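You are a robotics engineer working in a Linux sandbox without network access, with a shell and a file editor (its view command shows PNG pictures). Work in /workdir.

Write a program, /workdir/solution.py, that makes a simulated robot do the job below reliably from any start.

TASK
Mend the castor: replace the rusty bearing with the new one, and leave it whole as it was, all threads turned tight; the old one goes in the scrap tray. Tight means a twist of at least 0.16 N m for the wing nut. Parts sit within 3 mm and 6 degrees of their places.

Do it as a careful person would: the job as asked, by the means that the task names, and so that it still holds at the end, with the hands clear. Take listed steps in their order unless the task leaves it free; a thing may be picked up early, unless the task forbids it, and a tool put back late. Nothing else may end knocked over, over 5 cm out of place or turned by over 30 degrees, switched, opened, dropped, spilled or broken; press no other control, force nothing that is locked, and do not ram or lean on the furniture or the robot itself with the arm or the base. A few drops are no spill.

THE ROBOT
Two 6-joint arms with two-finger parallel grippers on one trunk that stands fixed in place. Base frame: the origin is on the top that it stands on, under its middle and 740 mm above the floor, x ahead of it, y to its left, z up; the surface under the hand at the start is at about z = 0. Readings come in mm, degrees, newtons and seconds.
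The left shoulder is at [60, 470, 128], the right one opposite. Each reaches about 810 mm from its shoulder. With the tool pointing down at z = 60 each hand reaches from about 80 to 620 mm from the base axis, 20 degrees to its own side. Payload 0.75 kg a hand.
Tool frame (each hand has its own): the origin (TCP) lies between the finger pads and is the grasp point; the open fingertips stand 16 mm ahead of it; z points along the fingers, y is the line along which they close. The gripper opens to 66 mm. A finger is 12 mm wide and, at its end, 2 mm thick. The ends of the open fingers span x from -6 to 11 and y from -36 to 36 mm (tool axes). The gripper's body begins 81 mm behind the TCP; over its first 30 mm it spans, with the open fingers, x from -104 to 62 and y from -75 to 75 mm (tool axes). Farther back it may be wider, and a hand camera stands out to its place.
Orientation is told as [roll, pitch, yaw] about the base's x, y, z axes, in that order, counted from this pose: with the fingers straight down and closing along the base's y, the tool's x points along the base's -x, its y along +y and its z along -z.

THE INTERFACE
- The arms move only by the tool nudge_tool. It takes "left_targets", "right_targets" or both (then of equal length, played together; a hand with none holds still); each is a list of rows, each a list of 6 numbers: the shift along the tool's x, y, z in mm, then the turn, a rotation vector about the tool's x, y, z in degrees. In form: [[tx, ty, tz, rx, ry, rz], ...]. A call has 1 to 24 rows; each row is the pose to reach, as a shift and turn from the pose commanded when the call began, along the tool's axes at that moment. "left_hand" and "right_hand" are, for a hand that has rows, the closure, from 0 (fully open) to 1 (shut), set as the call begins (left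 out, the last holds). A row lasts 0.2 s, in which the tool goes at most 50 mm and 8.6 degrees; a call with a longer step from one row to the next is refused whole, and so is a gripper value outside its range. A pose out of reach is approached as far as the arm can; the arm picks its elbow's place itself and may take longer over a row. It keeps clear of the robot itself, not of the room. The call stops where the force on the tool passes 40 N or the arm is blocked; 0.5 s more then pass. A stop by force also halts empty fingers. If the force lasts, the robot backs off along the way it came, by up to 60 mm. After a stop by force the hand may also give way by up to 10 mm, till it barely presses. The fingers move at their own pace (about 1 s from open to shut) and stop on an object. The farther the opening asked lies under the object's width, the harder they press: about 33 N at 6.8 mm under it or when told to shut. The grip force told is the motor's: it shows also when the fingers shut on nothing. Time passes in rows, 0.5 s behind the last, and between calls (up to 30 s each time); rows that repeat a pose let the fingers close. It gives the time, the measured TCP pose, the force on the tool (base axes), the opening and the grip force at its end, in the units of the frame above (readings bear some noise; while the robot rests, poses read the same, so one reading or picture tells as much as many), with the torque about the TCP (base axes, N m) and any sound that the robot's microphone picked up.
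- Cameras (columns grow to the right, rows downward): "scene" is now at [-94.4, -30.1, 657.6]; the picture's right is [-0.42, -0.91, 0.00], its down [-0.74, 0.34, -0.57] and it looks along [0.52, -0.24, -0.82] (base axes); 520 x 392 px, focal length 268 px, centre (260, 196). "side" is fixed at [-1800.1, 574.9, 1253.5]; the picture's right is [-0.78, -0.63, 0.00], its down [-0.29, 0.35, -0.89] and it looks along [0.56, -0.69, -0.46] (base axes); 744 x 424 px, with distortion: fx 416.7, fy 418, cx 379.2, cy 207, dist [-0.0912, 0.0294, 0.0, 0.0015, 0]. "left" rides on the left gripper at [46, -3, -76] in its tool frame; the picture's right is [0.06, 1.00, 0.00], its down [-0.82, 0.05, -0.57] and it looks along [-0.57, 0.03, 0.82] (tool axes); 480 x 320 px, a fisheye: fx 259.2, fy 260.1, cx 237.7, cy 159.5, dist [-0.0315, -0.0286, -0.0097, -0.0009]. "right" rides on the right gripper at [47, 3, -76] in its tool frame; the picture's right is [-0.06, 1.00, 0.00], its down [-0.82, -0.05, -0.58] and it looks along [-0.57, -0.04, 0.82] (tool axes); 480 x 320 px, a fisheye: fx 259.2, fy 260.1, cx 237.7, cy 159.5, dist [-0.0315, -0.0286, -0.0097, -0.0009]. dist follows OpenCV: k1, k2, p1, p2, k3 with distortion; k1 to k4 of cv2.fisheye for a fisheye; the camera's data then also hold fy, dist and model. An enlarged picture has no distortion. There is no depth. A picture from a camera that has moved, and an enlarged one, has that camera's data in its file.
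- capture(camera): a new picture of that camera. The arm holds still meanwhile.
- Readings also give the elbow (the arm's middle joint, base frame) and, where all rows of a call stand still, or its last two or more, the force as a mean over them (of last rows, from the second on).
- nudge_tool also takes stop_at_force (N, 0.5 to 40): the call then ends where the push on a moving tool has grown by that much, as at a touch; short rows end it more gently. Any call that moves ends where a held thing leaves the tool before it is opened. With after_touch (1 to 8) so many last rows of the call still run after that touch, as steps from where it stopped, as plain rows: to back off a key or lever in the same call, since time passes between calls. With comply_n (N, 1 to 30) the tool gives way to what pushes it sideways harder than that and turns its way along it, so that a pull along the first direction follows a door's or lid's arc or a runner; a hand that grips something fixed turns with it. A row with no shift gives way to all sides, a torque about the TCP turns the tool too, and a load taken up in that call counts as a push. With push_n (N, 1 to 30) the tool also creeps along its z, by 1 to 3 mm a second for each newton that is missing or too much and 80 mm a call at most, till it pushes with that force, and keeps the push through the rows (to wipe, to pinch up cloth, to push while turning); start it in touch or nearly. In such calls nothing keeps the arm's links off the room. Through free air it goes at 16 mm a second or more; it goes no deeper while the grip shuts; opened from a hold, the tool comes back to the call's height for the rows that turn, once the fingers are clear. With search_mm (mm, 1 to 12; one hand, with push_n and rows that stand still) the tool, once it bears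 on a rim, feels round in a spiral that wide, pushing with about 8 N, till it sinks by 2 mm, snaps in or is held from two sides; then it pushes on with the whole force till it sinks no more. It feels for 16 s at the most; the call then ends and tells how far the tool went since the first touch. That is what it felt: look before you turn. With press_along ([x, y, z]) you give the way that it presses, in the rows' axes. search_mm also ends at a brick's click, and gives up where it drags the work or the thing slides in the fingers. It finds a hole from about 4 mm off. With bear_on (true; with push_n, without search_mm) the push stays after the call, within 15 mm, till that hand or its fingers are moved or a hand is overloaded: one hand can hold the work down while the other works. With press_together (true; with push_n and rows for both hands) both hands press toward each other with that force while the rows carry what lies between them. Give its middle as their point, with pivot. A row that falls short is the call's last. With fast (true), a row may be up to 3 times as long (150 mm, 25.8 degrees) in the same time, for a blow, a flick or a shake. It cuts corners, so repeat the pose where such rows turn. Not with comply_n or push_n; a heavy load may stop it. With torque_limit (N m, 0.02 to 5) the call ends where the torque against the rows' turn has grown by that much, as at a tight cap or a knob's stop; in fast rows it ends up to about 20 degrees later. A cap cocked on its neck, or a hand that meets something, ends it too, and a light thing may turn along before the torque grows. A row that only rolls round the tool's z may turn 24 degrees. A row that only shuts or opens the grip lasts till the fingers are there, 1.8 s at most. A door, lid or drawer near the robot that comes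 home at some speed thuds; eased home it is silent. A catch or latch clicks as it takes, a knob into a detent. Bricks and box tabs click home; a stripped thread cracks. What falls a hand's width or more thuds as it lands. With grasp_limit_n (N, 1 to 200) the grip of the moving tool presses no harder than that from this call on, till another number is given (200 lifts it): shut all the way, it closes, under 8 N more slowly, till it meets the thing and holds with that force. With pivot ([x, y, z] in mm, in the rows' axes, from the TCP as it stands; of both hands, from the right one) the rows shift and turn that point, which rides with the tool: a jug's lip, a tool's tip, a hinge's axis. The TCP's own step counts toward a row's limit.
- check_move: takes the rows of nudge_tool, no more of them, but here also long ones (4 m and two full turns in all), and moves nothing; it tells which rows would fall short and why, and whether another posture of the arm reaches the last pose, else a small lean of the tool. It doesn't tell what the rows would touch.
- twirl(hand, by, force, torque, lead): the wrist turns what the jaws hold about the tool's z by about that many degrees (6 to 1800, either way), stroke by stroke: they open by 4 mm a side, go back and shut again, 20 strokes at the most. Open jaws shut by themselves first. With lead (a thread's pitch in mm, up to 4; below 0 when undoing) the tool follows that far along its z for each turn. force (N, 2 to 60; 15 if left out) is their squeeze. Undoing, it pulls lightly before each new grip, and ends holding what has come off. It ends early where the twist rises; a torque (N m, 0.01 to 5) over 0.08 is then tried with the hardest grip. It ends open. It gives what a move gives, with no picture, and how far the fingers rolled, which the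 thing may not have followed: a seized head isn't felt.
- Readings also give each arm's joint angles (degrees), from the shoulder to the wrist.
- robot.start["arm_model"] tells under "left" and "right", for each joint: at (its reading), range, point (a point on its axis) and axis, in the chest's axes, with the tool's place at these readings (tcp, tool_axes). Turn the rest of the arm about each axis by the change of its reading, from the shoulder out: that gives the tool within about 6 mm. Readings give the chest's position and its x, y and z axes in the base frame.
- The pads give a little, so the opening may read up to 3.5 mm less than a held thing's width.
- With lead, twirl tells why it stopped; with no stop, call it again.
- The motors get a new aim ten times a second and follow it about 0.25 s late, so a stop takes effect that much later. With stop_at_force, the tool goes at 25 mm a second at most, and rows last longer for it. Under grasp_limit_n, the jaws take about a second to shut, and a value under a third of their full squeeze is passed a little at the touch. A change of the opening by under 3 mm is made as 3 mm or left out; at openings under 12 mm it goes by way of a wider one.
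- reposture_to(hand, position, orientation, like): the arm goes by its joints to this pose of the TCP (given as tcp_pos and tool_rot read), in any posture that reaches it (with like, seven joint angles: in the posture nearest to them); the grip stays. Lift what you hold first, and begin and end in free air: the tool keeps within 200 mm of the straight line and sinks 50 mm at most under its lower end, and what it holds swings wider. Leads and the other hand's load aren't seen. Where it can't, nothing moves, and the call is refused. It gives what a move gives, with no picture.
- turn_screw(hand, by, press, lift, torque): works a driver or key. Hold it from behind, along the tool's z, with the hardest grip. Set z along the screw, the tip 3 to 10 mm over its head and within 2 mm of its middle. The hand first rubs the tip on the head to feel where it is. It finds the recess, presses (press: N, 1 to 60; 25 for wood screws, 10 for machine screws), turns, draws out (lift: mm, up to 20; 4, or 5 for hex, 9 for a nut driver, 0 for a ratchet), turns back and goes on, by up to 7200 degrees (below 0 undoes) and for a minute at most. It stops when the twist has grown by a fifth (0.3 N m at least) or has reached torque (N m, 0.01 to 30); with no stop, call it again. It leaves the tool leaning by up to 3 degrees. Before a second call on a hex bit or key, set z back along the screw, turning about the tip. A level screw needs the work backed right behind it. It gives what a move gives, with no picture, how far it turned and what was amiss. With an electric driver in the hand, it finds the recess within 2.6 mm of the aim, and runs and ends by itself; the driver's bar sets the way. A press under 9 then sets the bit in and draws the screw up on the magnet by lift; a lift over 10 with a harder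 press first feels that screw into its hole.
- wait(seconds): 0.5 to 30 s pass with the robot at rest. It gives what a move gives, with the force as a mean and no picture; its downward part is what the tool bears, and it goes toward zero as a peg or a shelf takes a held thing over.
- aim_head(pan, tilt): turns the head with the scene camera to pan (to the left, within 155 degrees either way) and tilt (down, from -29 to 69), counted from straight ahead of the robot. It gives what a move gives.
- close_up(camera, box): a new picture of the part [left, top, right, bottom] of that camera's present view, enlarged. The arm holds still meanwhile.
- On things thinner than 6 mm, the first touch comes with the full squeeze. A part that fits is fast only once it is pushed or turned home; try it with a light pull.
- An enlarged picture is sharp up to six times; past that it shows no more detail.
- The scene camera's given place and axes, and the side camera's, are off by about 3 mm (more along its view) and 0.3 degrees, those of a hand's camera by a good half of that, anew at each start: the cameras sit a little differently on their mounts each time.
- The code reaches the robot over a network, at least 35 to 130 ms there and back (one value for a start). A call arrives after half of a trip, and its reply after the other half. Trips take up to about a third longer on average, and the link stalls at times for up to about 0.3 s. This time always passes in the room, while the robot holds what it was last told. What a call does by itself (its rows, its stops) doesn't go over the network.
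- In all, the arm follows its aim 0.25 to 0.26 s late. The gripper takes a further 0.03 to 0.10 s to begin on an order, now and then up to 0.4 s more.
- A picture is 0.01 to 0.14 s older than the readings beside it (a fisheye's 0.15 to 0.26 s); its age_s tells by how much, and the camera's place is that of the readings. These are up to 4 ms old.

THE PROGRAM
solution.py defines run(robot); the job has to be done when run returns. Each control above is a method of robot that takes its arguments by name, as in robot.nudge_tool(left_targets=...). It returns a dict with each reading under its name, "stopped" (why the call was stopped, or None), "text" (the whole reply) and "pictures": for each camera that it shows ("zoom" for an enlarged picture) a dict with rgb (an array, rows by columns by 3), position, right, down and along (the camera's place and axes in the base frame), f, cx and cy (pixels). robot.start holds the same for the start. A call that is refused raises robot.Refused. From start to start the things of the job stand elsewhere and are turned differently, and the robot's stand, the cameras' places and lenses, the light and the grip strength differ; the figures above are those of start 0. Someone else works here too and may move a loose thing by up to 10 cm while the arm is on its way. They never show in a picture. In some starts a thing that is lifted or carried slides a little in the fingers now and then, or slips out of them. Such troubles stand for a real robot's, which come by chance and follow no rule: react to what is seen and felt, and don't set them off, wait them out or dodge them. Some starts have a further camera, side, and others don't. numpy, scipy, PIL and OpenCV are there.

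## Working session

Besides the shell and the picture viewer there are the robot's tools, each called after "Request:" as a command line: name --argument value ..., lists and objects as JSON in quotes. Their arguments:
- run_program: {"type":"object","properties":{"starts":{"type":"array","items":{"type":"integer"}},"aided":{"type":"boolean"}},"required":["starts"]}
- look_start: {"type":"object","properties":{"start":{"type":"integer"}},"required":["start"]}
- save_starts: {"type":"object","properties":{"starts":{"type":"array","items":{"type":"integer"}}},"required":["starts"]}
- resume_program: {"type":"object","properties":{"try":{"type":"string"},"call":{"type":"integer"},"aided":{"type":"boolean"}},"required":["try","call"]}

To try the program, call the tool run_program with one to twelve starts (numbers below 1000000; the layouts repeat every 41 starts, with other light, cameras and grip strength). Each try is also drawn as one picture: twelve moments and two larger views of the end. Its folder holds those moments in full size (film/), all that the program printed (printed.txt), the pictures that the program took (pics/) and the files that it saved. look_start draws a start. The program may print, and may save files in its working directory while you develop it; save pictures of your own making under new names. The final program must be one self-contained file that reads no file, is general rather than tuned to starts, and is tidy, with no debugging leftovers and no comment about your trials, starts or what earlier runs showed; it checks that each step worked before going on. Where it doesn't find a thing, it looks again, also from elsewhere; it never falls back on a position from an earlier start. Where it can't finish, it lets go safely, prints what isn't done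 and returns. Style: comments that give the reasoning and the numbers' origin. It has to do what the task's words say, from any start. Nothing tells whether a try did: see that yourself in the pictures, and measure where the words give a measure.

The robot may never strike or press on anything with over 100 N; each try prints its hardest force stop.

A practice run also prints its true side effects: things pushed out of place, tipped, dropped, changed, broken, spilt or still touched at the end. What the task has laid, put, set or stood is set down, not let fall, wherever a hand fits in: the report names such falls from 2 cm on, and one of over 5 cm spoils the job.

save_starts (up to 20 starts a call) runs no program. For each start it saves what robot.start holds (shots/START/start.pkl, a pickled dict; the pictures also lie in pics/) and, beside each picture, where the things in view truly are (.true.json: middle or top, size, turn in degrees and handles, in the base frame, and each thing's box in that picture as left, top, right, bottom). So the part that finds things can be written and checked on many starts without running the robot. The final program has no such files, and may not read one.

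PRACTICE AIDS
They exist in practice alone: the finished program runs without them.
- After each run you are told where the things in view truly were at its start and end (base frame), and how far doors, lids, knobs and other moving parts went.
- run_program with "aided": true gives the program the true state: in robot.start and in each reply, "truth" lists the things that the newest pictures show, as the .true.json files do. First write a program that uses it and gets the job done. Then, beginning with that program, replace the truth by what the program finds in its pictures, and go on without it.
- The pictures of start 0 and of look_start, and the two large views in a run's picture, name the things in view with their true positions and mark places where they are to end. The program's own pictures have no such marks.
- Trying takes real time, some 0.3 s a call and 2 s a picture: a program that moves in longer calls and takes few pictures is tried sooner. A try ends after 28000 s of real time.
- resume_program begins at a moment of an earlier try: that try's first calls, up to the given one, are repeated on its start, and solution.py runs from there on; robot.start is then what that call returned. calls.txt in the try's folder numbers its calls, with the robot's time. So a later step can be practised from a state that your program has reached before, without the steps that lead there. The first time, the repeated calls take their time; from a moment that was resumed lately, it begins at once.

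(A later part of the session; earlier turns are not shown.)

```bash
cd /workdir; cat src/d_room.py src/e_find.py
```

```text
# ---------------------------------------------------------------------------------------------
# What is known of the table
# ---------------------------------------------------------------------------------------------

class Column:
    """An obstacle that stands on the table: a rectangle grown by a radius, up to some height."""

    def __init__(self, p, top, radius=0.0, half=(0, 0), R=LEVEL):
        self.p, self.top, self.radius, self.half, self.R = p * FLAT, top, radius, np.array(half), R

    @classmethod
    def of(cls, box, p, R):
        return cls(p + R @ (box.low + box.high) / 2, box.high[2], 0, (box.high - box.low)[:2] / 2, R)

    def distance(self, points):
        out = abs((points - self.p) @ self.R[:, :2]) - self.half
        beside = norm(np.maximum(out, 0), axis=-1) + np.minimum(out.max(-1), 0) - self.radius
        above = points[..., 2] - self.top
        return np.hypot(np.maximum(beside, 0), np.maximum(above, 0)) + np.minimum(np.maximum(beside, above), 0)

    def rim(self, margin):
        corners = np.array(list(itertools.product((-1, 1), repeat=2))) * self.half @ self.R[:, :2].T
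        return (self.p + corners[:, None] + circle(self.radius + margin)).reshape(-1, 3)


class Chart:
    """A picture redrawn as a plan of the level z, between two corners."""

    def __init__(self, view, low, high, z=4.0, cell=2.5):
        self.view, self.low, self.z, self.cell = view, np.array(low[:2], float), z, cell
        x, y = np.meshgrid(np.arange(low[0], high[0], cell), np.arange(low[1], high[1], cell))
        self.points = np.dstack([x, y, np.full(x.shape, z)])
        self.seen, self.colour = view.shows(self.points), view.colour(self.points)
        # The mat's hue varies by 0.04, and steel, which is the most like it, is 0.2 away.
        self.mat = self.seen & (norm(self.colour[..., :2], axis=-1) < 0.11)

    def covered_by(self, columns, margin=5):
        """The cells on which these columns appear from the camera."""
        mask, eye = np.zeros(self.seen.shape, np.uint8), self.view.p
        for column in columns:
            rim, top = column.rim(margin), min(column.top + margin, eye[2] - 10)
            outline = np.vstack([rim, eye + (rim - eye) * (eye[2] - self.z) / (eye[2] - top)])
            cells = np.round((outline[:, :2] - self.low) / self.cell).astype(np.int32)
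            cv2.fillConvexPoly(mask, cv2.convexHull(cells), 1)
        return mask > 0

    def patches(self, mask, least):
        """The connected pieces of a mask that cover so many mm^2, the largest first."""
        labels = ndimage.label(ndimage.binary_opening(mask & self.seen))[0]
        areas = np.bincount(labels.ravel())[1:] * self.cell ** 2
        return [labels == i + 1 for i in np.argsort(-areas) if areas[i] >= least]

    def rectangle(self, patch):
        """The middle of the smallest rectangle round a patch, and the direction of its long side."""
        middle, sides, angle = cv2.minAreaRect(self.points[patch][:, :2].astype(np.float32))
        return np.r_[middle, 0], angle + 90 * (sides[1] > sides[0])

    def distances(self, mask):
        """A function that tells how far points are from the mask, seen from above."""
        table = ndimage.distance_transform_edt(~mask) * self.cell
        return lambda points: ndimage.map_coordinates(
            table, ((points[:, :2] - self.low) / self.cell).T[::-1], order=1, mode="nearest")

    def spots(self, part, ignored):
        """Places where something of this part's size and hue lies on a plain ground, the best first."""
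        known = self.seen & ~ignored
        like = known & ~self.mat & hue_is(self.colour, part.hue)
        size = min(part.radius, 22) / self.cell
        inner, outer = (cv2.getStructuringElement(cv2.MORPH_ELLIPSE, (2 * int(r) + 1,) * 2).astype(np.float32)
                        for r in (size + 1, part.radius / self.cell + 16 / self.cell))
        near, around = (cv2.filter2D(like.astype(np.float32), -1, disc / disc.sum()) for disc in (inner, outer))
        score = ndimage.gaussian_filter(near - around, 4 / self.cell)
        peaks = (score == ndimage.maximum_filter(score, int(30 / self.cell))) & (score > 0.1)
        return self.points[peaks][np.argsort(-score[peaks])] * FLAT


class Room:
    """Where things are, and how near a hand comes to them."""
    LOW, HIGH = (-20, -500), (620, 500)  # the part of the table that the hands reach
    TALL = 275  # large things that aren't ours may be as high as the leaflet

    def __init__(self):
        self.castor, self.axes = None, None  # the castor's frame
        self.tray = None  # its pose
        self.stack = {part: part.seat * UP for part in [OLD] + KEPT}  # their feet, from the castor's origin
        self.wings = 0.0  # the direction of the nut's wings, while it is on the stem
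        self.lying = {}  # parts and their poses
        self.to_bulk, self.to_clutter = None, None  # distances to large strange things, and to all but bare mat

    def stem_shape(self, without=None):
        """The stem with the rings on it. The nut isn't round, and is dealt with by itself."""
        return Shape([STEM], [(solid, at) for part, at in self.stack.items() if part not in (NUT, without)
                              for solid in part.solids])

    def castor_columns(self):
        return ([Column.of(box, self.castor, self.axes) for box in FRAME]
                + [Column(self.castor, 128, 25), Column(self.castor, STEM_TOP, 8)]
                + [Column(self.castor, at[2] + part.height, part.radius + 1) for part, at in self.stack.items()])

    def grounds(self):
        """The outlines of the plate and the tray, on which a part could come to lie."""
        return [Column.of(PLATE, self.castor, self.axes)] + ([Column.of(TRAY, *self.tray)] if self.tray else [])

    def tray_walls(self):
        (p, R), (x, y, top) = self.tray, TRAY.high
        return [Column(p + R @ [a * (x - 2), b * (y - 2), 0], top, 2, (abs(b) * x, abs(a) * y), R)
                for a, b in ((1, 0), (-1, 0), (0, 1), (0, -1))]

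    def columns(self, without=None, plate=True):
        return (self.castor_columns() + [Column.of(PLATE, self.castor, self.axes)] * plate
                + (self.tray_walls() if self.tray else [])
                + [self.column_of(part) for part in self.lying if part is not without])

    def column_of(self, part):
        p, R = self.lying[part]
        middle, hull = p + R @ part.middle, p + part.hull() @ R.T
        return Column(middle, hull[:, 2].max(), norm((hull - middle) * FLAT, axis=1).max())

    def in_tray(self, place):
        return bool(self.tray) and TRAY.hollow.holds((place * FLAT - self.tray[0]) @ self.tray[1] + 9 * UP)

    def floor(self, place):
        if self.in_tray(place):
            return TRAY.hollow.low[2]
        return PLATE.high[2] * PLATE.holds((place * FLAT - self.castor) @ self.axes + UP)

    def clearance(self, p, R, gap, columns, load=()):
        """The least room round a hand in this pose, less a margin that grows away from its fingertips."""
        balls = np.vstack([BODY, Fingers(gap).hull(), np.c_[np.reshape(load, (-1, 3)), np.zeros(len(load))]])
        points = p + balls[:, :3] @ R.T
        room = np.min([column.distance(points) for column in columns], 0)
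        room = np.minimum(room, np.hypot(self.to_bulk(points), np.maximum(points[:, 2] - self.TALL, 0)))
        room[:len(BODY)] = np.minimum(room, points[:, 2])[:len(BODY)]
        # The hand's attitude is sure to some 3 degrees: a twentieth of the lever.
        return (room - balls[:, 3] - 0.05 * norm(balls[:, :3] - TIP, axis=1)).min()

    def arm_clearance(self, arm, q, gap, columns):
        """The same for these joint angles, with the forearm and whatever the hand holds."""
        p, R, joints, _ = arm.chain.links(q)
        load = arm.grasp[0] + arm.part.hull() @ arm.grasp[1].T if arm.part else ()
        forearm = np.linspace(joints[2], joints[4], 10)
        return min(self.clearance(p + arm.shift, arm.skew @ R, gap, columns, load),
                   min(column.distance(forearm).min() for column in columns) - 45)


# ---------------------------------------------------------------------------------------------
# Getting about, and finding things
# ---------------------------------------------------------------------------------------------

class Scout:
    """Moves the hands from place to place, and keeps the Room up to date."""
    LEAN = 15  # lets the hands reach over the stem, and still grips a flat ring low on both sides
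    GATE = 242  # the height at which fingertips and held parts pass over the stem

    def __init__(self, robot):
        self.link, self.room = Link(robot), Room()
        self.arms = [Arm(self.link, side) for side in ("left", "right")]
        self.fitter = None  # the arm that works on the castor

    def home_pose(self, arm):
        """Over the arm's own side of the table, where it hides none of the work from the head."""
        place = np.array([240, 0.8 * arm.chain.shoulder[1], 320])
        return place, tool_axes(arm.heading(place), self.LEAN)

    def go_home(self, arm):
        p, R = self.home_pose(arm)
        if norm(arm.pose()[0] - p) > 40:
            self.travel(arm, p, R)

    def travel(self, arm, p, R):
        """Go to a pose by the shortest of some simple routes that keeps clear of everything."""
        arm.recall(p, R)
        start, goal = arm.joints(), arm.joints_for(p, R, slack=3)
        if goal is None:
            raise Mishap("a pose is out of reach")
        if self.room.to_bulk is None:
            return arm.swing(goal, rest=2)  # nothing is known yet, but the hands begin above everything
        stops, exits = [start, goal], []
        for ways_out in (self.ways_out(arm, start), self.ways_out(arm, goal)):
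            first = len(stops)
            stops += ways_out
            own = range(first, len(stops))
            exits.append([()] + [(i,) for i in own] + [(i, j) for i in own for j in own[-1:] if i != j])
        places = [arm.chain.forward(q)[0] for q in stops]
        routes = [(0, *out, *back[::-1], 1) for out, back in itertools.product(*exits)]
        routes.sort(key=lambda route: sum(norm(places[i] - places[j]) + 60 for i, j in zip(route, route[1:])))
        columns, legs = self.room.columns(), {}

        def room_at(q):
            return min(self.room.arm_clearance(arm, q, arm.gap(), columns), arm.chain.forward(q)[0][2] - 35)

        def spare(i, j):
            """The soft arm strays by some 15 mm on its way, but less near the ends of it."""
            if (i, j) not in legs:
                count = int(max(norm(places[i] - places[j]) / 14, abs(stops[i] - stops[j]).max() / 6)) + 2
                legs[i, j] = min(room_at(q) - min(16, *(room - 2 + 0.1 * norm(arm.chain.forward(q)[0] - place)
                                                        for room, place in ends))
                                 for q in np.linspace(stops[i], stops[j], count))
            return legs[i, j]

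        ends = [(room_at(start), places[0]), (room_at(goal), places[1])]
        for allowance, route in itertools.product((0, 8), routes):
            if all(spare(i, j) >= -allowance for i, j in zip(route, route[1:])):
                for i in route[1:]:
                    arm.swing(stops[i], rest=2 * (i == 1))
                return None
        raise Mishap("there is no clear way")

    def ways_out(self, arm, q):
        """Joint angles above and behind a pose; the last are high up and drawn in toward the shoulder."""
        p, R, _ = arm.chain.forward(q)
        p, R = p + arm.shift, arm.skew @ R
        back = -unit(R[:, 0] * -FLAT)
        poses = [(p + rise * UP + behind * back, R) for rise, behind in ((70, 0), (10, 90), (70, 90), (210, 0), (150, 90))
                 if p[2] + rise < 330]
        out = (p - arm.chain.shoulder) * FLAT
        high = arm.chain.shoulder * FLAT + unit(out) * np.clip(norm(out) - 100, 250, 430) + 300 * UP
        poses.append((high, tool_axes(arm.heading(p), self.LEAN)))
        return [q for pose in poses if (q := arm.joints_for(*pose)) is not None]

    def close_up(self, view, place, radius):
        """An enlarged picture of what that view showed round a place."""
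        middle, half = view.project(place), radius * view.f[0] / norm(place - view.p) * 1.15
        box = np.r_[np.maximum(middle - half, 0), np.minimum(middle + half, view.size)]
        for arm in self.arms:
            if arm.side == view.camera:
                return arm.look(box)
        return self.link.picture(view.camera, box)

    def head_views(self):
        """Pictures of the table with the arms out of the way: straight ahead, then to either side."""
        for arm in self.arms:
            self.go_home(arm)
        for pan in (0, -30, 30):
            self.link("aim_head", pan=pan, tilt=58)
            view = self.link.picture("scene")
            self.link.learn_hue(view, Chart(view, (60, -350), (480, 350), cell=10).points)
            yield view

    def hand_views(self):
        """Pictures from the hands: round the castor, which hides things from the head, then farther off."""
        room = self.room
        away = bearing_of(room.castor)
        places = [room.castor + 110 * toward(away + angle) for angle in (0, 60, -60, 180)]
        for place in places + [np.array([x, y, 0]) for x in (380, 160) for y in (-250, 0, 250)]:
            for arm, turn in itertools.product(sorted(self.arms, key=lambda a: norm(a.chain.shoulder - place)), (1, 0)):
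                # Along the head's line of sight, the castor would be in the way once more.
                heading = arm.heading(place) + turn * 45 * np.sign(arm.heading(place))
                p, R = place - 150 * toward(heading) + 230 * UP, tool_axes(heading, self.LEAN)
                q = arm.joints_for(p, R)
                if q is not None and room.arm_clearance(arm, q, OPEN, room.columns()) > 25 and not arm.part:
                    self.use(arm)
                    self.travel(arm, p, R)
                    view = arm.look(None)
                    fit = find_pose(view, Shape([PLATE], room.stem_shape().solids), room.castor, room.axes, 6, [1.5, 1.5, 1],
                                    80 * UP)
                    if fit.quality > Fit.FAIR:
                        arm.correct(view, fit, room.castor)
                    yield view
                    break

    def use(self, arm):
        """Make room for this arm, and have its camera ready."""
        for other in self.arms:
            if other is not arm:
                self.go_home(other)
        for turn in (0, -25, 25):
            if arm.mount is None:
                p, R = self.home_pose(arm)
                self.travel(arm, p, rot(z=turn) @ R)
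                arm.open()
                arm.calibrate()
        if arm.mount is None:
            raise Impasse(f"the {arm.side} hand's camera doesn't show its fingers")

    def find_castor(self, view):
        """The red bumper high over a blue plate; the leaflet's drawings of them are too small to pass."""
        room = self.room
        low, high = (Chart(view, room.LOW, room.HIGH, z) for z in (9, BUMPER.seat + 14))
        for plate in low.patches(hue_is(low.colour, "blue"), 5000):
            middle, along = low.rectangle(plate)
            for red in high.patches(hue_is(high.colour, "red") & (norm((high.points - middle) * FLAT, axis=2) < 90), 1200):
                place = high.points[red].mean(0) * FLAT
                axes = rot(z=along + 180 * (toward(along) @ (middle - place) < 0))
                fit = find_pose(self.close_up(view, place + 100 * UP, 150), Shape([PLATE], room.stem_shape().solids),
                                place, axes, [8, 5, 2], [0.3, 0.3, 4])
                if fit.quality > Fit.FAIR:
                    room.castor, room.axes = fit.p * FLAT, righting(fit.R[:, 2]) @ fit.R
                    return True
        return False

    def find_tray(self, view):
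        chart = Chart(view, self.room.LOW, self.room.HIGH, z=20)
        for patch in chart.patches(hue_is(chart.colour, "orange"), 4000):
            middle, along = chart.rectangle(patch)
            fit = find_pose(self.close_up(view, middle, 110), Shape([TRAY]), middle, rot(z=along - 90), [5, 5, 0], [0, 0, 5])
            if fit.quality > Fit.FAIR:
                self.room.tray = fit.p * FLAT, fit.R
                return True
        return False

    def map_table(self, view):
        """Note where the mat is bare, what else stands on it, and which parts are no longer where they lay."""
        room = self.room
        chart = Chart(view, np.subtract(room.LOW, 60), np.add(room.HIGH, 60))
        for part, (p, _) in list(room.lying.items()):
            if chart.mat[norm((chart.points - p) * FLAT, axis=2) < min(part.radius, 20)].mean() > 0.95:
                del room.lying[part]
        clutter = ndimage.binary_opening(~chart.mat)
        strange = clutter & ~chart.covered_by(room.columns() + room.grounds(), 12)
        room.to_clutter = chart.distances(clutter)
        room.to_bulk = chart.distances(np.any([~chart.seen, *chart.patches(strange, 4500)], 0))

    def identify(self, view, part, place):
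        """The part's pose, if it is what lies at about that place."""
        fits = [Fit(view, part.shape, place + self.room.floor(place) * UP, rot(z=yaw), [6, 6, 3], part.turn(2, 15), part.middle)
                for yaw in ((0, 45, 90, 135) if part.winged else (0,))]
        fit = max(fits, key=lambda f: f.quality)
        fit = Fit(view, part.shape, fit.p, fit.R, 2, part.turn(1.5, 5), part.middle)
        return fit if fit.quality > Fit.FAIR and self.looks_like(view, part, fit) else None

    @staticmethod
    def looks_like(view, part, fit):
        """Several rings have much the same outline: tell them apart by their colour."""
        top = part.solids[0].outline[:, 1].max()
        points = fit.p + (circle(0.85 * part.solids[0].outline[:, 0].max(), 36) + 0.9 * top * UP) @ fit.R.T
        points = points[view.shows(points)]
        return len(points) > 5 and hue_is(view.colour(points), part.hue).mean() > 0.3

    def search_view(self, view, part):
        room = self.room
        chart = Chart(view, room.LOW, room.HIGH, part.height / 2 + 2)
        # Seen at a grazing angle, nothing can be told apart.
        grazing = norm((chart.points - view.p) * FLAT, axis=2) > 1.6 * view.p[2]
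        spots = chart.spots(part, grazing | chart.covered_by(room.columns(plate=False), 3))
        for place in spots[room.to_bulk(spots) > 10][:4]:
            zoom = self.close_up(view, place, 60)
            fit = self.identify(zoom, part, place)
            if fit:
                # From afar the distance is unsure, but the part lies on the table.
                middle = zoom.on_plane(zoom.project(fit.p + fit.R @ part.middle), room.floor(place) + part.middle[2])
                room.lying[part] = middle - part.middle, righting(fit.R[:, 2]) @ fit.R
                return True
        return False

    def loose_parts(self):
        """The parts whose place isn't known."""
        known = [*self.room.stack, *self.room.lying, *(arm.part for arm in self.arms)]
        return [part for part in [NEW, OLD] + KEPT if part not in known]

    def take_stock(self):
        """Look the table over, and search for whatever is missing."""
        room = self.room
        room.tray = None
        for view in self.head_views():
            if room.castor is None and not self.find_castor(view):
                continue
            if room.tray is None:
                self.find_tray(view)
                self.map_table(view)
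            for part in self.loose_parts():
                self.search_view(view, part)
            if room.tray:
                break
        if room.castor is None:
            raise Impasse("the castor is nowhere to be seen")
        self.fitter = min(self.arms, key=lambda arm: norm(arm.chain.shoulder - room.castor))
        if self.loose_parts() or not room.tray:
            self.meet_castor()
            for view in self.hand_views():
                if (room.tray or self.find_tray(view)) and all([self.search_view(view, p) for p in self.loose_parts()]):
                    break

    def meet_castor(self):
        """The fitter's first look at the castor, from so far off that its unknown error does no harm."""
        arm, room = self.fitter, self.room
        heading = arm.heading(room.castor)
        for behind, turn in ((75, 0), (100, 0), (75, 20)):
            if arm.errors:
                return
            self.use(arm)
            self.travel(arm, room.castor - behind * toward(heading + turn) + 255 * UP, tool_axes(heading + turn, self.LEAN))
            view = arm.look()
            middle = (BUMPER.seat + BUMPER.height / 2) * UP
            chart = Chart(view, room.castor - 70, room.castor + 70, middle[2], cell=1.5)
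            for red in chart.patches(hue_is(chart.colour, "red"), 1200)[:1]:
                rough = Fit(view, room.stem_shape(), chart.points[red].mean(0) * FLAT, LEVEL, [4, 4, 6], [3, 3, 0], middle)
                fit = find_pose(view, room.stem_shape(), rough.p, rough.R, 2, [2, 2, 0], middle)
                if fit.quality > Fit.FAIR:
                    arm.correct(view, fit, room.castor)
        if not arm.errors:
            raise Impasse("the hand's camera doesn't find the castor")
```

```bash
cd /workdir; sed -n 1,290p src/f_job.py
```

```text
# ---------------------------------------------------------------------------------------------
# The job
# ---------------------------------------------------------------------------------------------

class Job(Scout):
    ASIDE, SCRAP, CASTOR = "aside", "in the scrap tray", "on the castor"
    HOVER = 60  # the height from which the hand looks at what lies on the table
    TIGHT = 0.32  # N m: twice what is asked, since the wrist's friction blurs the reading by half of that

    def __init__(self, robot):
        super().__init__(robot)
        self.tight = True  # the nut
        self.steps = ([(part, self.ASIDE) for part in KEPT[::-1]] + [(OLD, self.SCRAP)]
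                      + [(part, self.CASTOR) for part in [NEW] + KEPT])

    # ----- On the table -----

    def stance(self, arm, part, place, headings, leans, least=1.0):
        """The most natural attitude, and opening, in which the hand has room to come down on a place."""
        room, natural = self.room, arm.heading(place)
        columns, options = room.columns(without=part), []
        for heading, lean in itertools.product(headings, leans):
            options.append((abs(wrap(heading - natural)) / 25 + abs(lean - leans[0]) / 7, heading, lean))
        best = np.inf, None
        for cost, heading, lean in sorted(options):
            R = tool_axes(heading, lean)
            p = place + max(part.hold, 2.5) * UP - R @ part.pinch
            if cost > best[0] or arm.slack(p + self.HOVER * UP, R) < 15:
                continue
            for gap, price in ((OPEN, 0), (min(part.width + 7, OPEN), 1)):
                spare = min(room.clearance(p + rise * UP, R, gap, columns) for rise in (0, 20, 40, self.HOVER))
                total = cost + price + max(12 - spare, 0) ** 2 / 15
                if spare > least and total < best[0]:
                    q = arm.joints_for(p, R)
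                    if q is not None and room.arm_clearance(arm, q, gap, columns) > least - 20 * bool(arm.part):
                        best = total, (R, gap)
        return best[1]

    def headings_round(self, arm, place):
        return arm.heading(place) + np.arange(-105, 106, 7.5)

    def nut_lean(self):
        """The nut is turned about the tool's axis, which is to be as upright as the arm's reach allows."""
        arm, place = self.fitter, self.room.castor + (THREAD_END + NUT.hold + TIP[2]) * UP
        return next((lean for lean in np.arange(0, 12, 0.5)
                     if arm.slack(place, tool_axes(arm.heading(place), lean)) > 9), 12)

    def grasp_for(self, arm, part):
        place, axes = self.room.lying[part]
        if part.winged:
            wings = bearing_of(axes[:, 0])
            return self.stance(arm, part, place, (wings, wings + 180), self.nut_lean() + np.array([0, 8, 16, 24]))
        return self.stance(arm, part, place, self.headings_round(arm, place), (self.LEAN, 22, 29, 36))

    def pick_up(self, part, arms):
        """With the first of these arms that can."""
        room = self.room
        arm, grasp = next(((arm, grasp) for arm in arms if (grasp := self.grasp_for(arm, part))), (None, None))
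        if not arm:
            raise Mishap(f"no hand can get at the {part.name}")
        (R, gap), place = grasp, room.lying[part][0]
        p = place + max(part.hold, 2.5) * UP - R @ part.pinch
        self.use(arm)
        self.travel(arm, p + self.HOVER * UP, R)
        self.spot_lying(arm, part)
        over = p + (part.height - part.hold + 8) * UP
        arm.reach(over, R, 2, 2, rest=1)
        view = arm.look()
        fit = find_pose(view, part.shape, *room.lying[part], 2, part.turn(1, 4), part.middle)
        if fit.quality < Fit.FAIR:
            del room.lying[part]
            raise Mishap(f"the {part.name} isn't under the hand")
        arm.correct(view, fit, place)
        axes = righting(fit.R[:, 2]) @ fit.R
        if part.winged:
            R = rot(z=wrap(bearing_of(axes[:, 0]) - bearing_of(R[:, 0]), 180)) @ R
        if gap < OPEN:
            arm.open(gap)
        arm.reach(over, R, 1.2, 3)
        arm.reach(p, R, 1.0, 3)
        arm.take(part, place, axes)
        del room.lying[part]
        arm.line(arm.pose()[0] + self.HOVER * UP)

    def spot_lying(self, arm, part, own=False):
        """Find a part below the hand, and correct the arm by it. If the hand has only just put it
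        there (`own`), it is rather the part's place that isn't known exactly."""
        room, view = self.room, arm.look()
        place, axes = room.lying.pop(part)
        fit = find_pose(view, part.shape, place, axes, 4, part.turn(2, 6), part.middle)
        if fit.quality < Fit.GOOD or not self.looks_like(view, part, fit):
            chart = Chart(view, place - 70, place + 70, place[2] + part.height / 2, cell=1.5)
            found = (self.identify(view, part, spot) for spot in chart.spots(part, ~chart.seen)[:2])
            fit = next(filter(None, found), None)
        if not fit or tilt_of(fit.R[:, 2]) > 12 or abs(fit.p[2] - place[2]) > 15:
            raise Mishap(f"the {part.name} isn't where it lay")
        # The readings are less than 20 mm off: any more, and it is the part that has moved.
        moved = norm((fit.p - place) * FLAT) > 20
        if own or moved:
            place = fit.p * FLAT + room.floor(fit.p) * UP
        arm.correct(view, fit, place)
        room.lying[part] = place, righting(fit.R[:, 2]) @ fit.R
        if moved and not own:
            raise Mishap(f"the {part.name} has been moved")

    def way_down(self, arm, place, least=1.0):
        """The heading in which the arm can set down what it holds at this place, or None."""
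        lean = tilt_of(-arm.grasp[1][:, 2])
        stance = self.stance(arm, arm.part, place, self.headings_round(arm, place)[8:-8], [lean], least)
        return bearing_of(stance[0][:, 1]) - 90 if stance else None

    def free_spot(self, arm, taker):
        """A place on the bare mat where the arm can put its part down and the taker can pick it up."""
        room, part = self.room, arm.part
        spots = np.array(list(itertools.product(range(80, 480, 15), range(-420, 421, 15), [0])), float)
        columns = room.columns() + room.grounds()
        spare = np.minimum(room.to_clutter(spots), np.min([column.distance(spots) for column in columns], 0))
        # Comfortably within reach, near the castor, and with room for open fingers all round.
        cost = (sum(np.maximum(abs(norm((spots - a.chain.shoulder) * FLAT, axis=1) - 400) - 60, 0) for a in (arm, taker))
                + 0.3 * norm(spots - room.castor, axis=1) + 6 * np.maximum(70 - spare, 0))
        if NEW in room.lying:
            cost += 2 * np.maximum(130 - norm(spots - room.lying[NEW][0], axis=1), 0)
        cost[spare < part.radius + 14] = np.inf
        for least, count in ((10, 60), (2, 300)):
            for spot in spots[np.argsort(cost)[:min(count, np.isfinite(cost).sum())]]:
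                if self.way_down(arm, spot, least) is not None and (taker is arm or self.stance(
                        taker, part, spot, self.headings_round(taker, spot)[8:-8], (self.LEAN, 22, 29), least)):
                    return spot
        raise Impasse(f"there is no free place for the {part.name}")

    def set_down(self, arm, place):
        room, part = self.room, arm.part
        heading = self.way_down(arm, place)
        self.use(arm)
        self.travel(arm, *arm.pose_for_load(place + (self.HOVER + 10) * UP, heading))
        self.check_ground(arm, place)
        # The fingertips may reach lower than the part. The last centimetre is felt for.
        p, R = arm.pose_for_load(place, heading)
        p = p + max(place[2] - (p + R @ TIP)[2], 0) * UP
        arm.reach(p + 11 * UP, R, 3, 2)
        for _ in range(3):
            arm.press(3)
            if arm.pose()[0][2] < p[2] + 7:
                break
        else:
            raise Mishap(f"something is in the way under the {part.name}")
        at, axes = arm.load()
        room.lying[part] = at * FLAT + place[2] * UP, righting(axes[:, 2]) @ axes
        arm.open(min(arm.gap() + 14, OPEN))
        arm.line(arm.pose()[0] + self.HOVER * UP, rest=2)
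        arm.open()
        self.spot_lying(arm, part, own=True)

    def check_ground(self, arm, place):
        """Someone may have moved the tray, or have put something on the free place."""
        room = self.room
        if room.in_tray(place):
            arm.look()
            view = arm.look(None)
            fit = find_pose(view, Shape([TRAY]), *room.tray, 6, [2, 2, 3], 14 * UP)
            chart = Chart(view, fit.p - 35, fit.p + 35)
            if fit.quality > Fit.FAIR and norm(fit.p - room.tray[0]) < 22 and hue_is(
                    chart.colour[chart.seen], "orange").mean() > 0.7:
                return arm.correct(view, fit, room.tray[0])
        else:
            chart = Chart(arm.look(), place - 50, place + 50)
            if not chart.patches(~chart.mat & (norm((chart.points - place) * FLAT, axis=2) < arm.part.radius + 10), 120):
                return None
        self.take_stock()
        raise Mishap("the place to set it down has changed")

    # ----- On the stem -----

    def gate_pose(self):
        arm, castor = self.fitter, self.room.castor
        R = tool_axes(arm.heading(castor), self.LEAN)
        return castor + (self.GATE + 3) * UP - R @ TIP, R

    def go_over_stem(self, p, R):
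        arm = self.fitter
        self.use(arm)
        if norm((arm.tip() - self.room.castor) * FLAT) > 15:
            self.travel(arm, p, R)
        arm.reach(p, R, 5, 2, rest=1)

    def sight(self, play=2.0, doubtful=None, view=None):
        """Correct the fitter's pose by a look at the castor, leaving out a part whose place is in doubt."""
        arm, room = self.fitter, self.room
        view = view or arm.look()
        blockers = list(view.blockers)
        for part in {doubtful, NUT} & room.stack.keys():
            view.block(part.shape, room.castor + room.stack[part], rot(z=room.wings))
        # A look down the stem tells least about the height, which the readings keep best.
        fit = find_pose(view, room.stem_shape(doubtful), room.castor, LEVEL, np.multiply(play, [1, 1, 0.4]),
                        np.multiply(play, [0.4, 0.4, 0]), 160 * UP)
        view.blockers = blockers
        if fit.quality < Fit.FAIR:
            raise Mishap("the castor doesn't look as it should")
        arm.correct(view, fit, room.castor)
        return view

    def fit_on_stem(self, view, part, places, spins=(0,)):
        """The best fit of a part near any of these places, with the rest of the stack in the way."""
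        room, blockers = self.room, list(view.blockers)
        view.block(room.stem_shape(without=part), room.castor, LEVEL)
        free = 0.4 if part.winged else 1.0  # the thread centres the nut; the rings have play
        fits = [Fit(view, part.shape, room.castor + at, rot(z=room.wings + spin), [free, free, 1.5],
                    part.turn(0.5 * free, 10), part.middle) for at in places for spin in spins]
        view.blockers = blockers
        return max(fits, key=lambda fit: fit.quality * (fit.p[2] > part.seat - 3))

    def gauge(self, part, play=2.0, spins=(0,)):
        """See just how a part sits on the stem; if it isn't as expected, look all along the stem."""
        room, view = self.room, self.sight(play, doubtful=part)
        expected = room.stack.pop(part)
        fit = self.fit_on_stem(view, part, [expected], spins)
        if fit.quality < Fit.GOOD:
            heights = np.arange(part.seat, STEM_TOP - 3, 4)
            fit = self.fit_on_stem(view, part, [expected, *np.outer(heights, UP)],
                                   range(0, 180, 30) if part.winged else spins)
        if fit.quality < Fit.FAIR or not self.looks_like(view, part, fit):
            raise Mishap(f"the {part.name} isn't on the stem")
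        at = room.stack[part] = fit.p - room.castor
        if part.winged:
            # How far the wings have turned tells the nut's height more finely than its outline does.
            turned = wrap(bearing_of(fit.R[:, 0]) - room.wings, 180)
            room.wings += turned
            reckoned = expected[2] + turned / 360 * PITCH
            if abs(at[2] - reckoned) < 2:
                at[2] = 0.75 * reckoned + 0.25 * at[2]
        elif at[2] < part.seat + 2:
            at[2] = part.seat
            self.sight(1.0, view=view)

    def seated(self, part):
        return part in self.room.stack and self.room.stack[part][2] < part.seat + 2

    def grip_on_stem(self, part, pulling):
        arm, room = self.fitter, self.room
        self.go_over_stem(*self.gate_pose())
        self.gauge(part, play=3.0)
        place, heading, hold = room.castor + room.stack[part], arm.heading(room.castor), part.hold
        over = place + (part.height + 8) * UP
        if part in (OLD, NEW) and pulling:
            # A bearing is a tight fit. Only a deep grip will pull it, and the fingertips find room
            # for that between the fork's legs, where they close along the wheel.
            square = heading + wrap(bearing_of(room.axes[:, 1]) - heading, 180)
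            heading, hold = square, -6.5
        R = tool_axes(heading, self.LEAN)
        if abs(wrap(heading - arm.heading(room.castor))) > 5:
            self.move_on_stem(over[2] - arm.tip()[2], wrap(heading - bearing_of(-arm.pose()[1][:, 0])), 60)
        arm.reach(over - R @ TIP, R, 2, 2, rest=1)
        self.sight()
        arm.reach(over - R @ TIP, R, 1.2, 3)
        arm.reach(place + hold * UP - R @ TIP, R, 1.0, 4)
        arm.take(part, place, LEVEL)
        del room.stack[part]

    def move_on_stem(self, rise, turn, speed):
        """Move the fingertips up the stem and round it, in short enough pieces that they keep to it."""
        arm = self.fitter
        pieces = int(abs(turn) / 25) + 1
        for _ in range(pieces):
            R = rot(z=turn / pieces) @ arm.pose()[1]
            arm.line(arm.tip() + rise / pieces * UP - R @ TIP, R, speed)

    def draw_off(self):
        """Lift the held part off the stem. The arm gives about a millimetre to the newton, so by how
        much it stays behind tells how hard it pulls."""
        arm, behind, step, alone = self.fitter, 0.0, 16.0, False
        while (left := self.GATE - 3 - arm.load()[0][2]) > 4:
            before = arm.tip()[2]
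            # On the way up the hand turns toward where it reaches farthest.
            turn = wrap(arm.heading(self.room.castor) - bearing_of(-arm.pose()[1][:, 0]))
            step = min(step, left)
            self.move_on_stem(step, turn * min(step / max(left - 35, 1), 1) * alone, 60 if behind < 8 else 20)
            rose = arm.tip()[2] - before
            behind += step - rose
            step = 6.0 if rose < 0.6 * step else 100.0 if behind < 8 else 14.0
            if behind > 50:
                raise Mishap(f"the {arm.part.name} won't come off")
            if not alone and arm.load()[0][2] > arm.part.seat + 9:
                self.shed()
                alone = True

    def shed(self):
        """The ring that the held part lay on may cling to it. Rocking them on the stem parts the two."""
        arm, room = self.fitter, self.room
        for below in [part for part in room.stack if abs(part.seat + part.height - arm.part.seat) < 1]:
            for axis in (0, 1, 0, 1, None):
```

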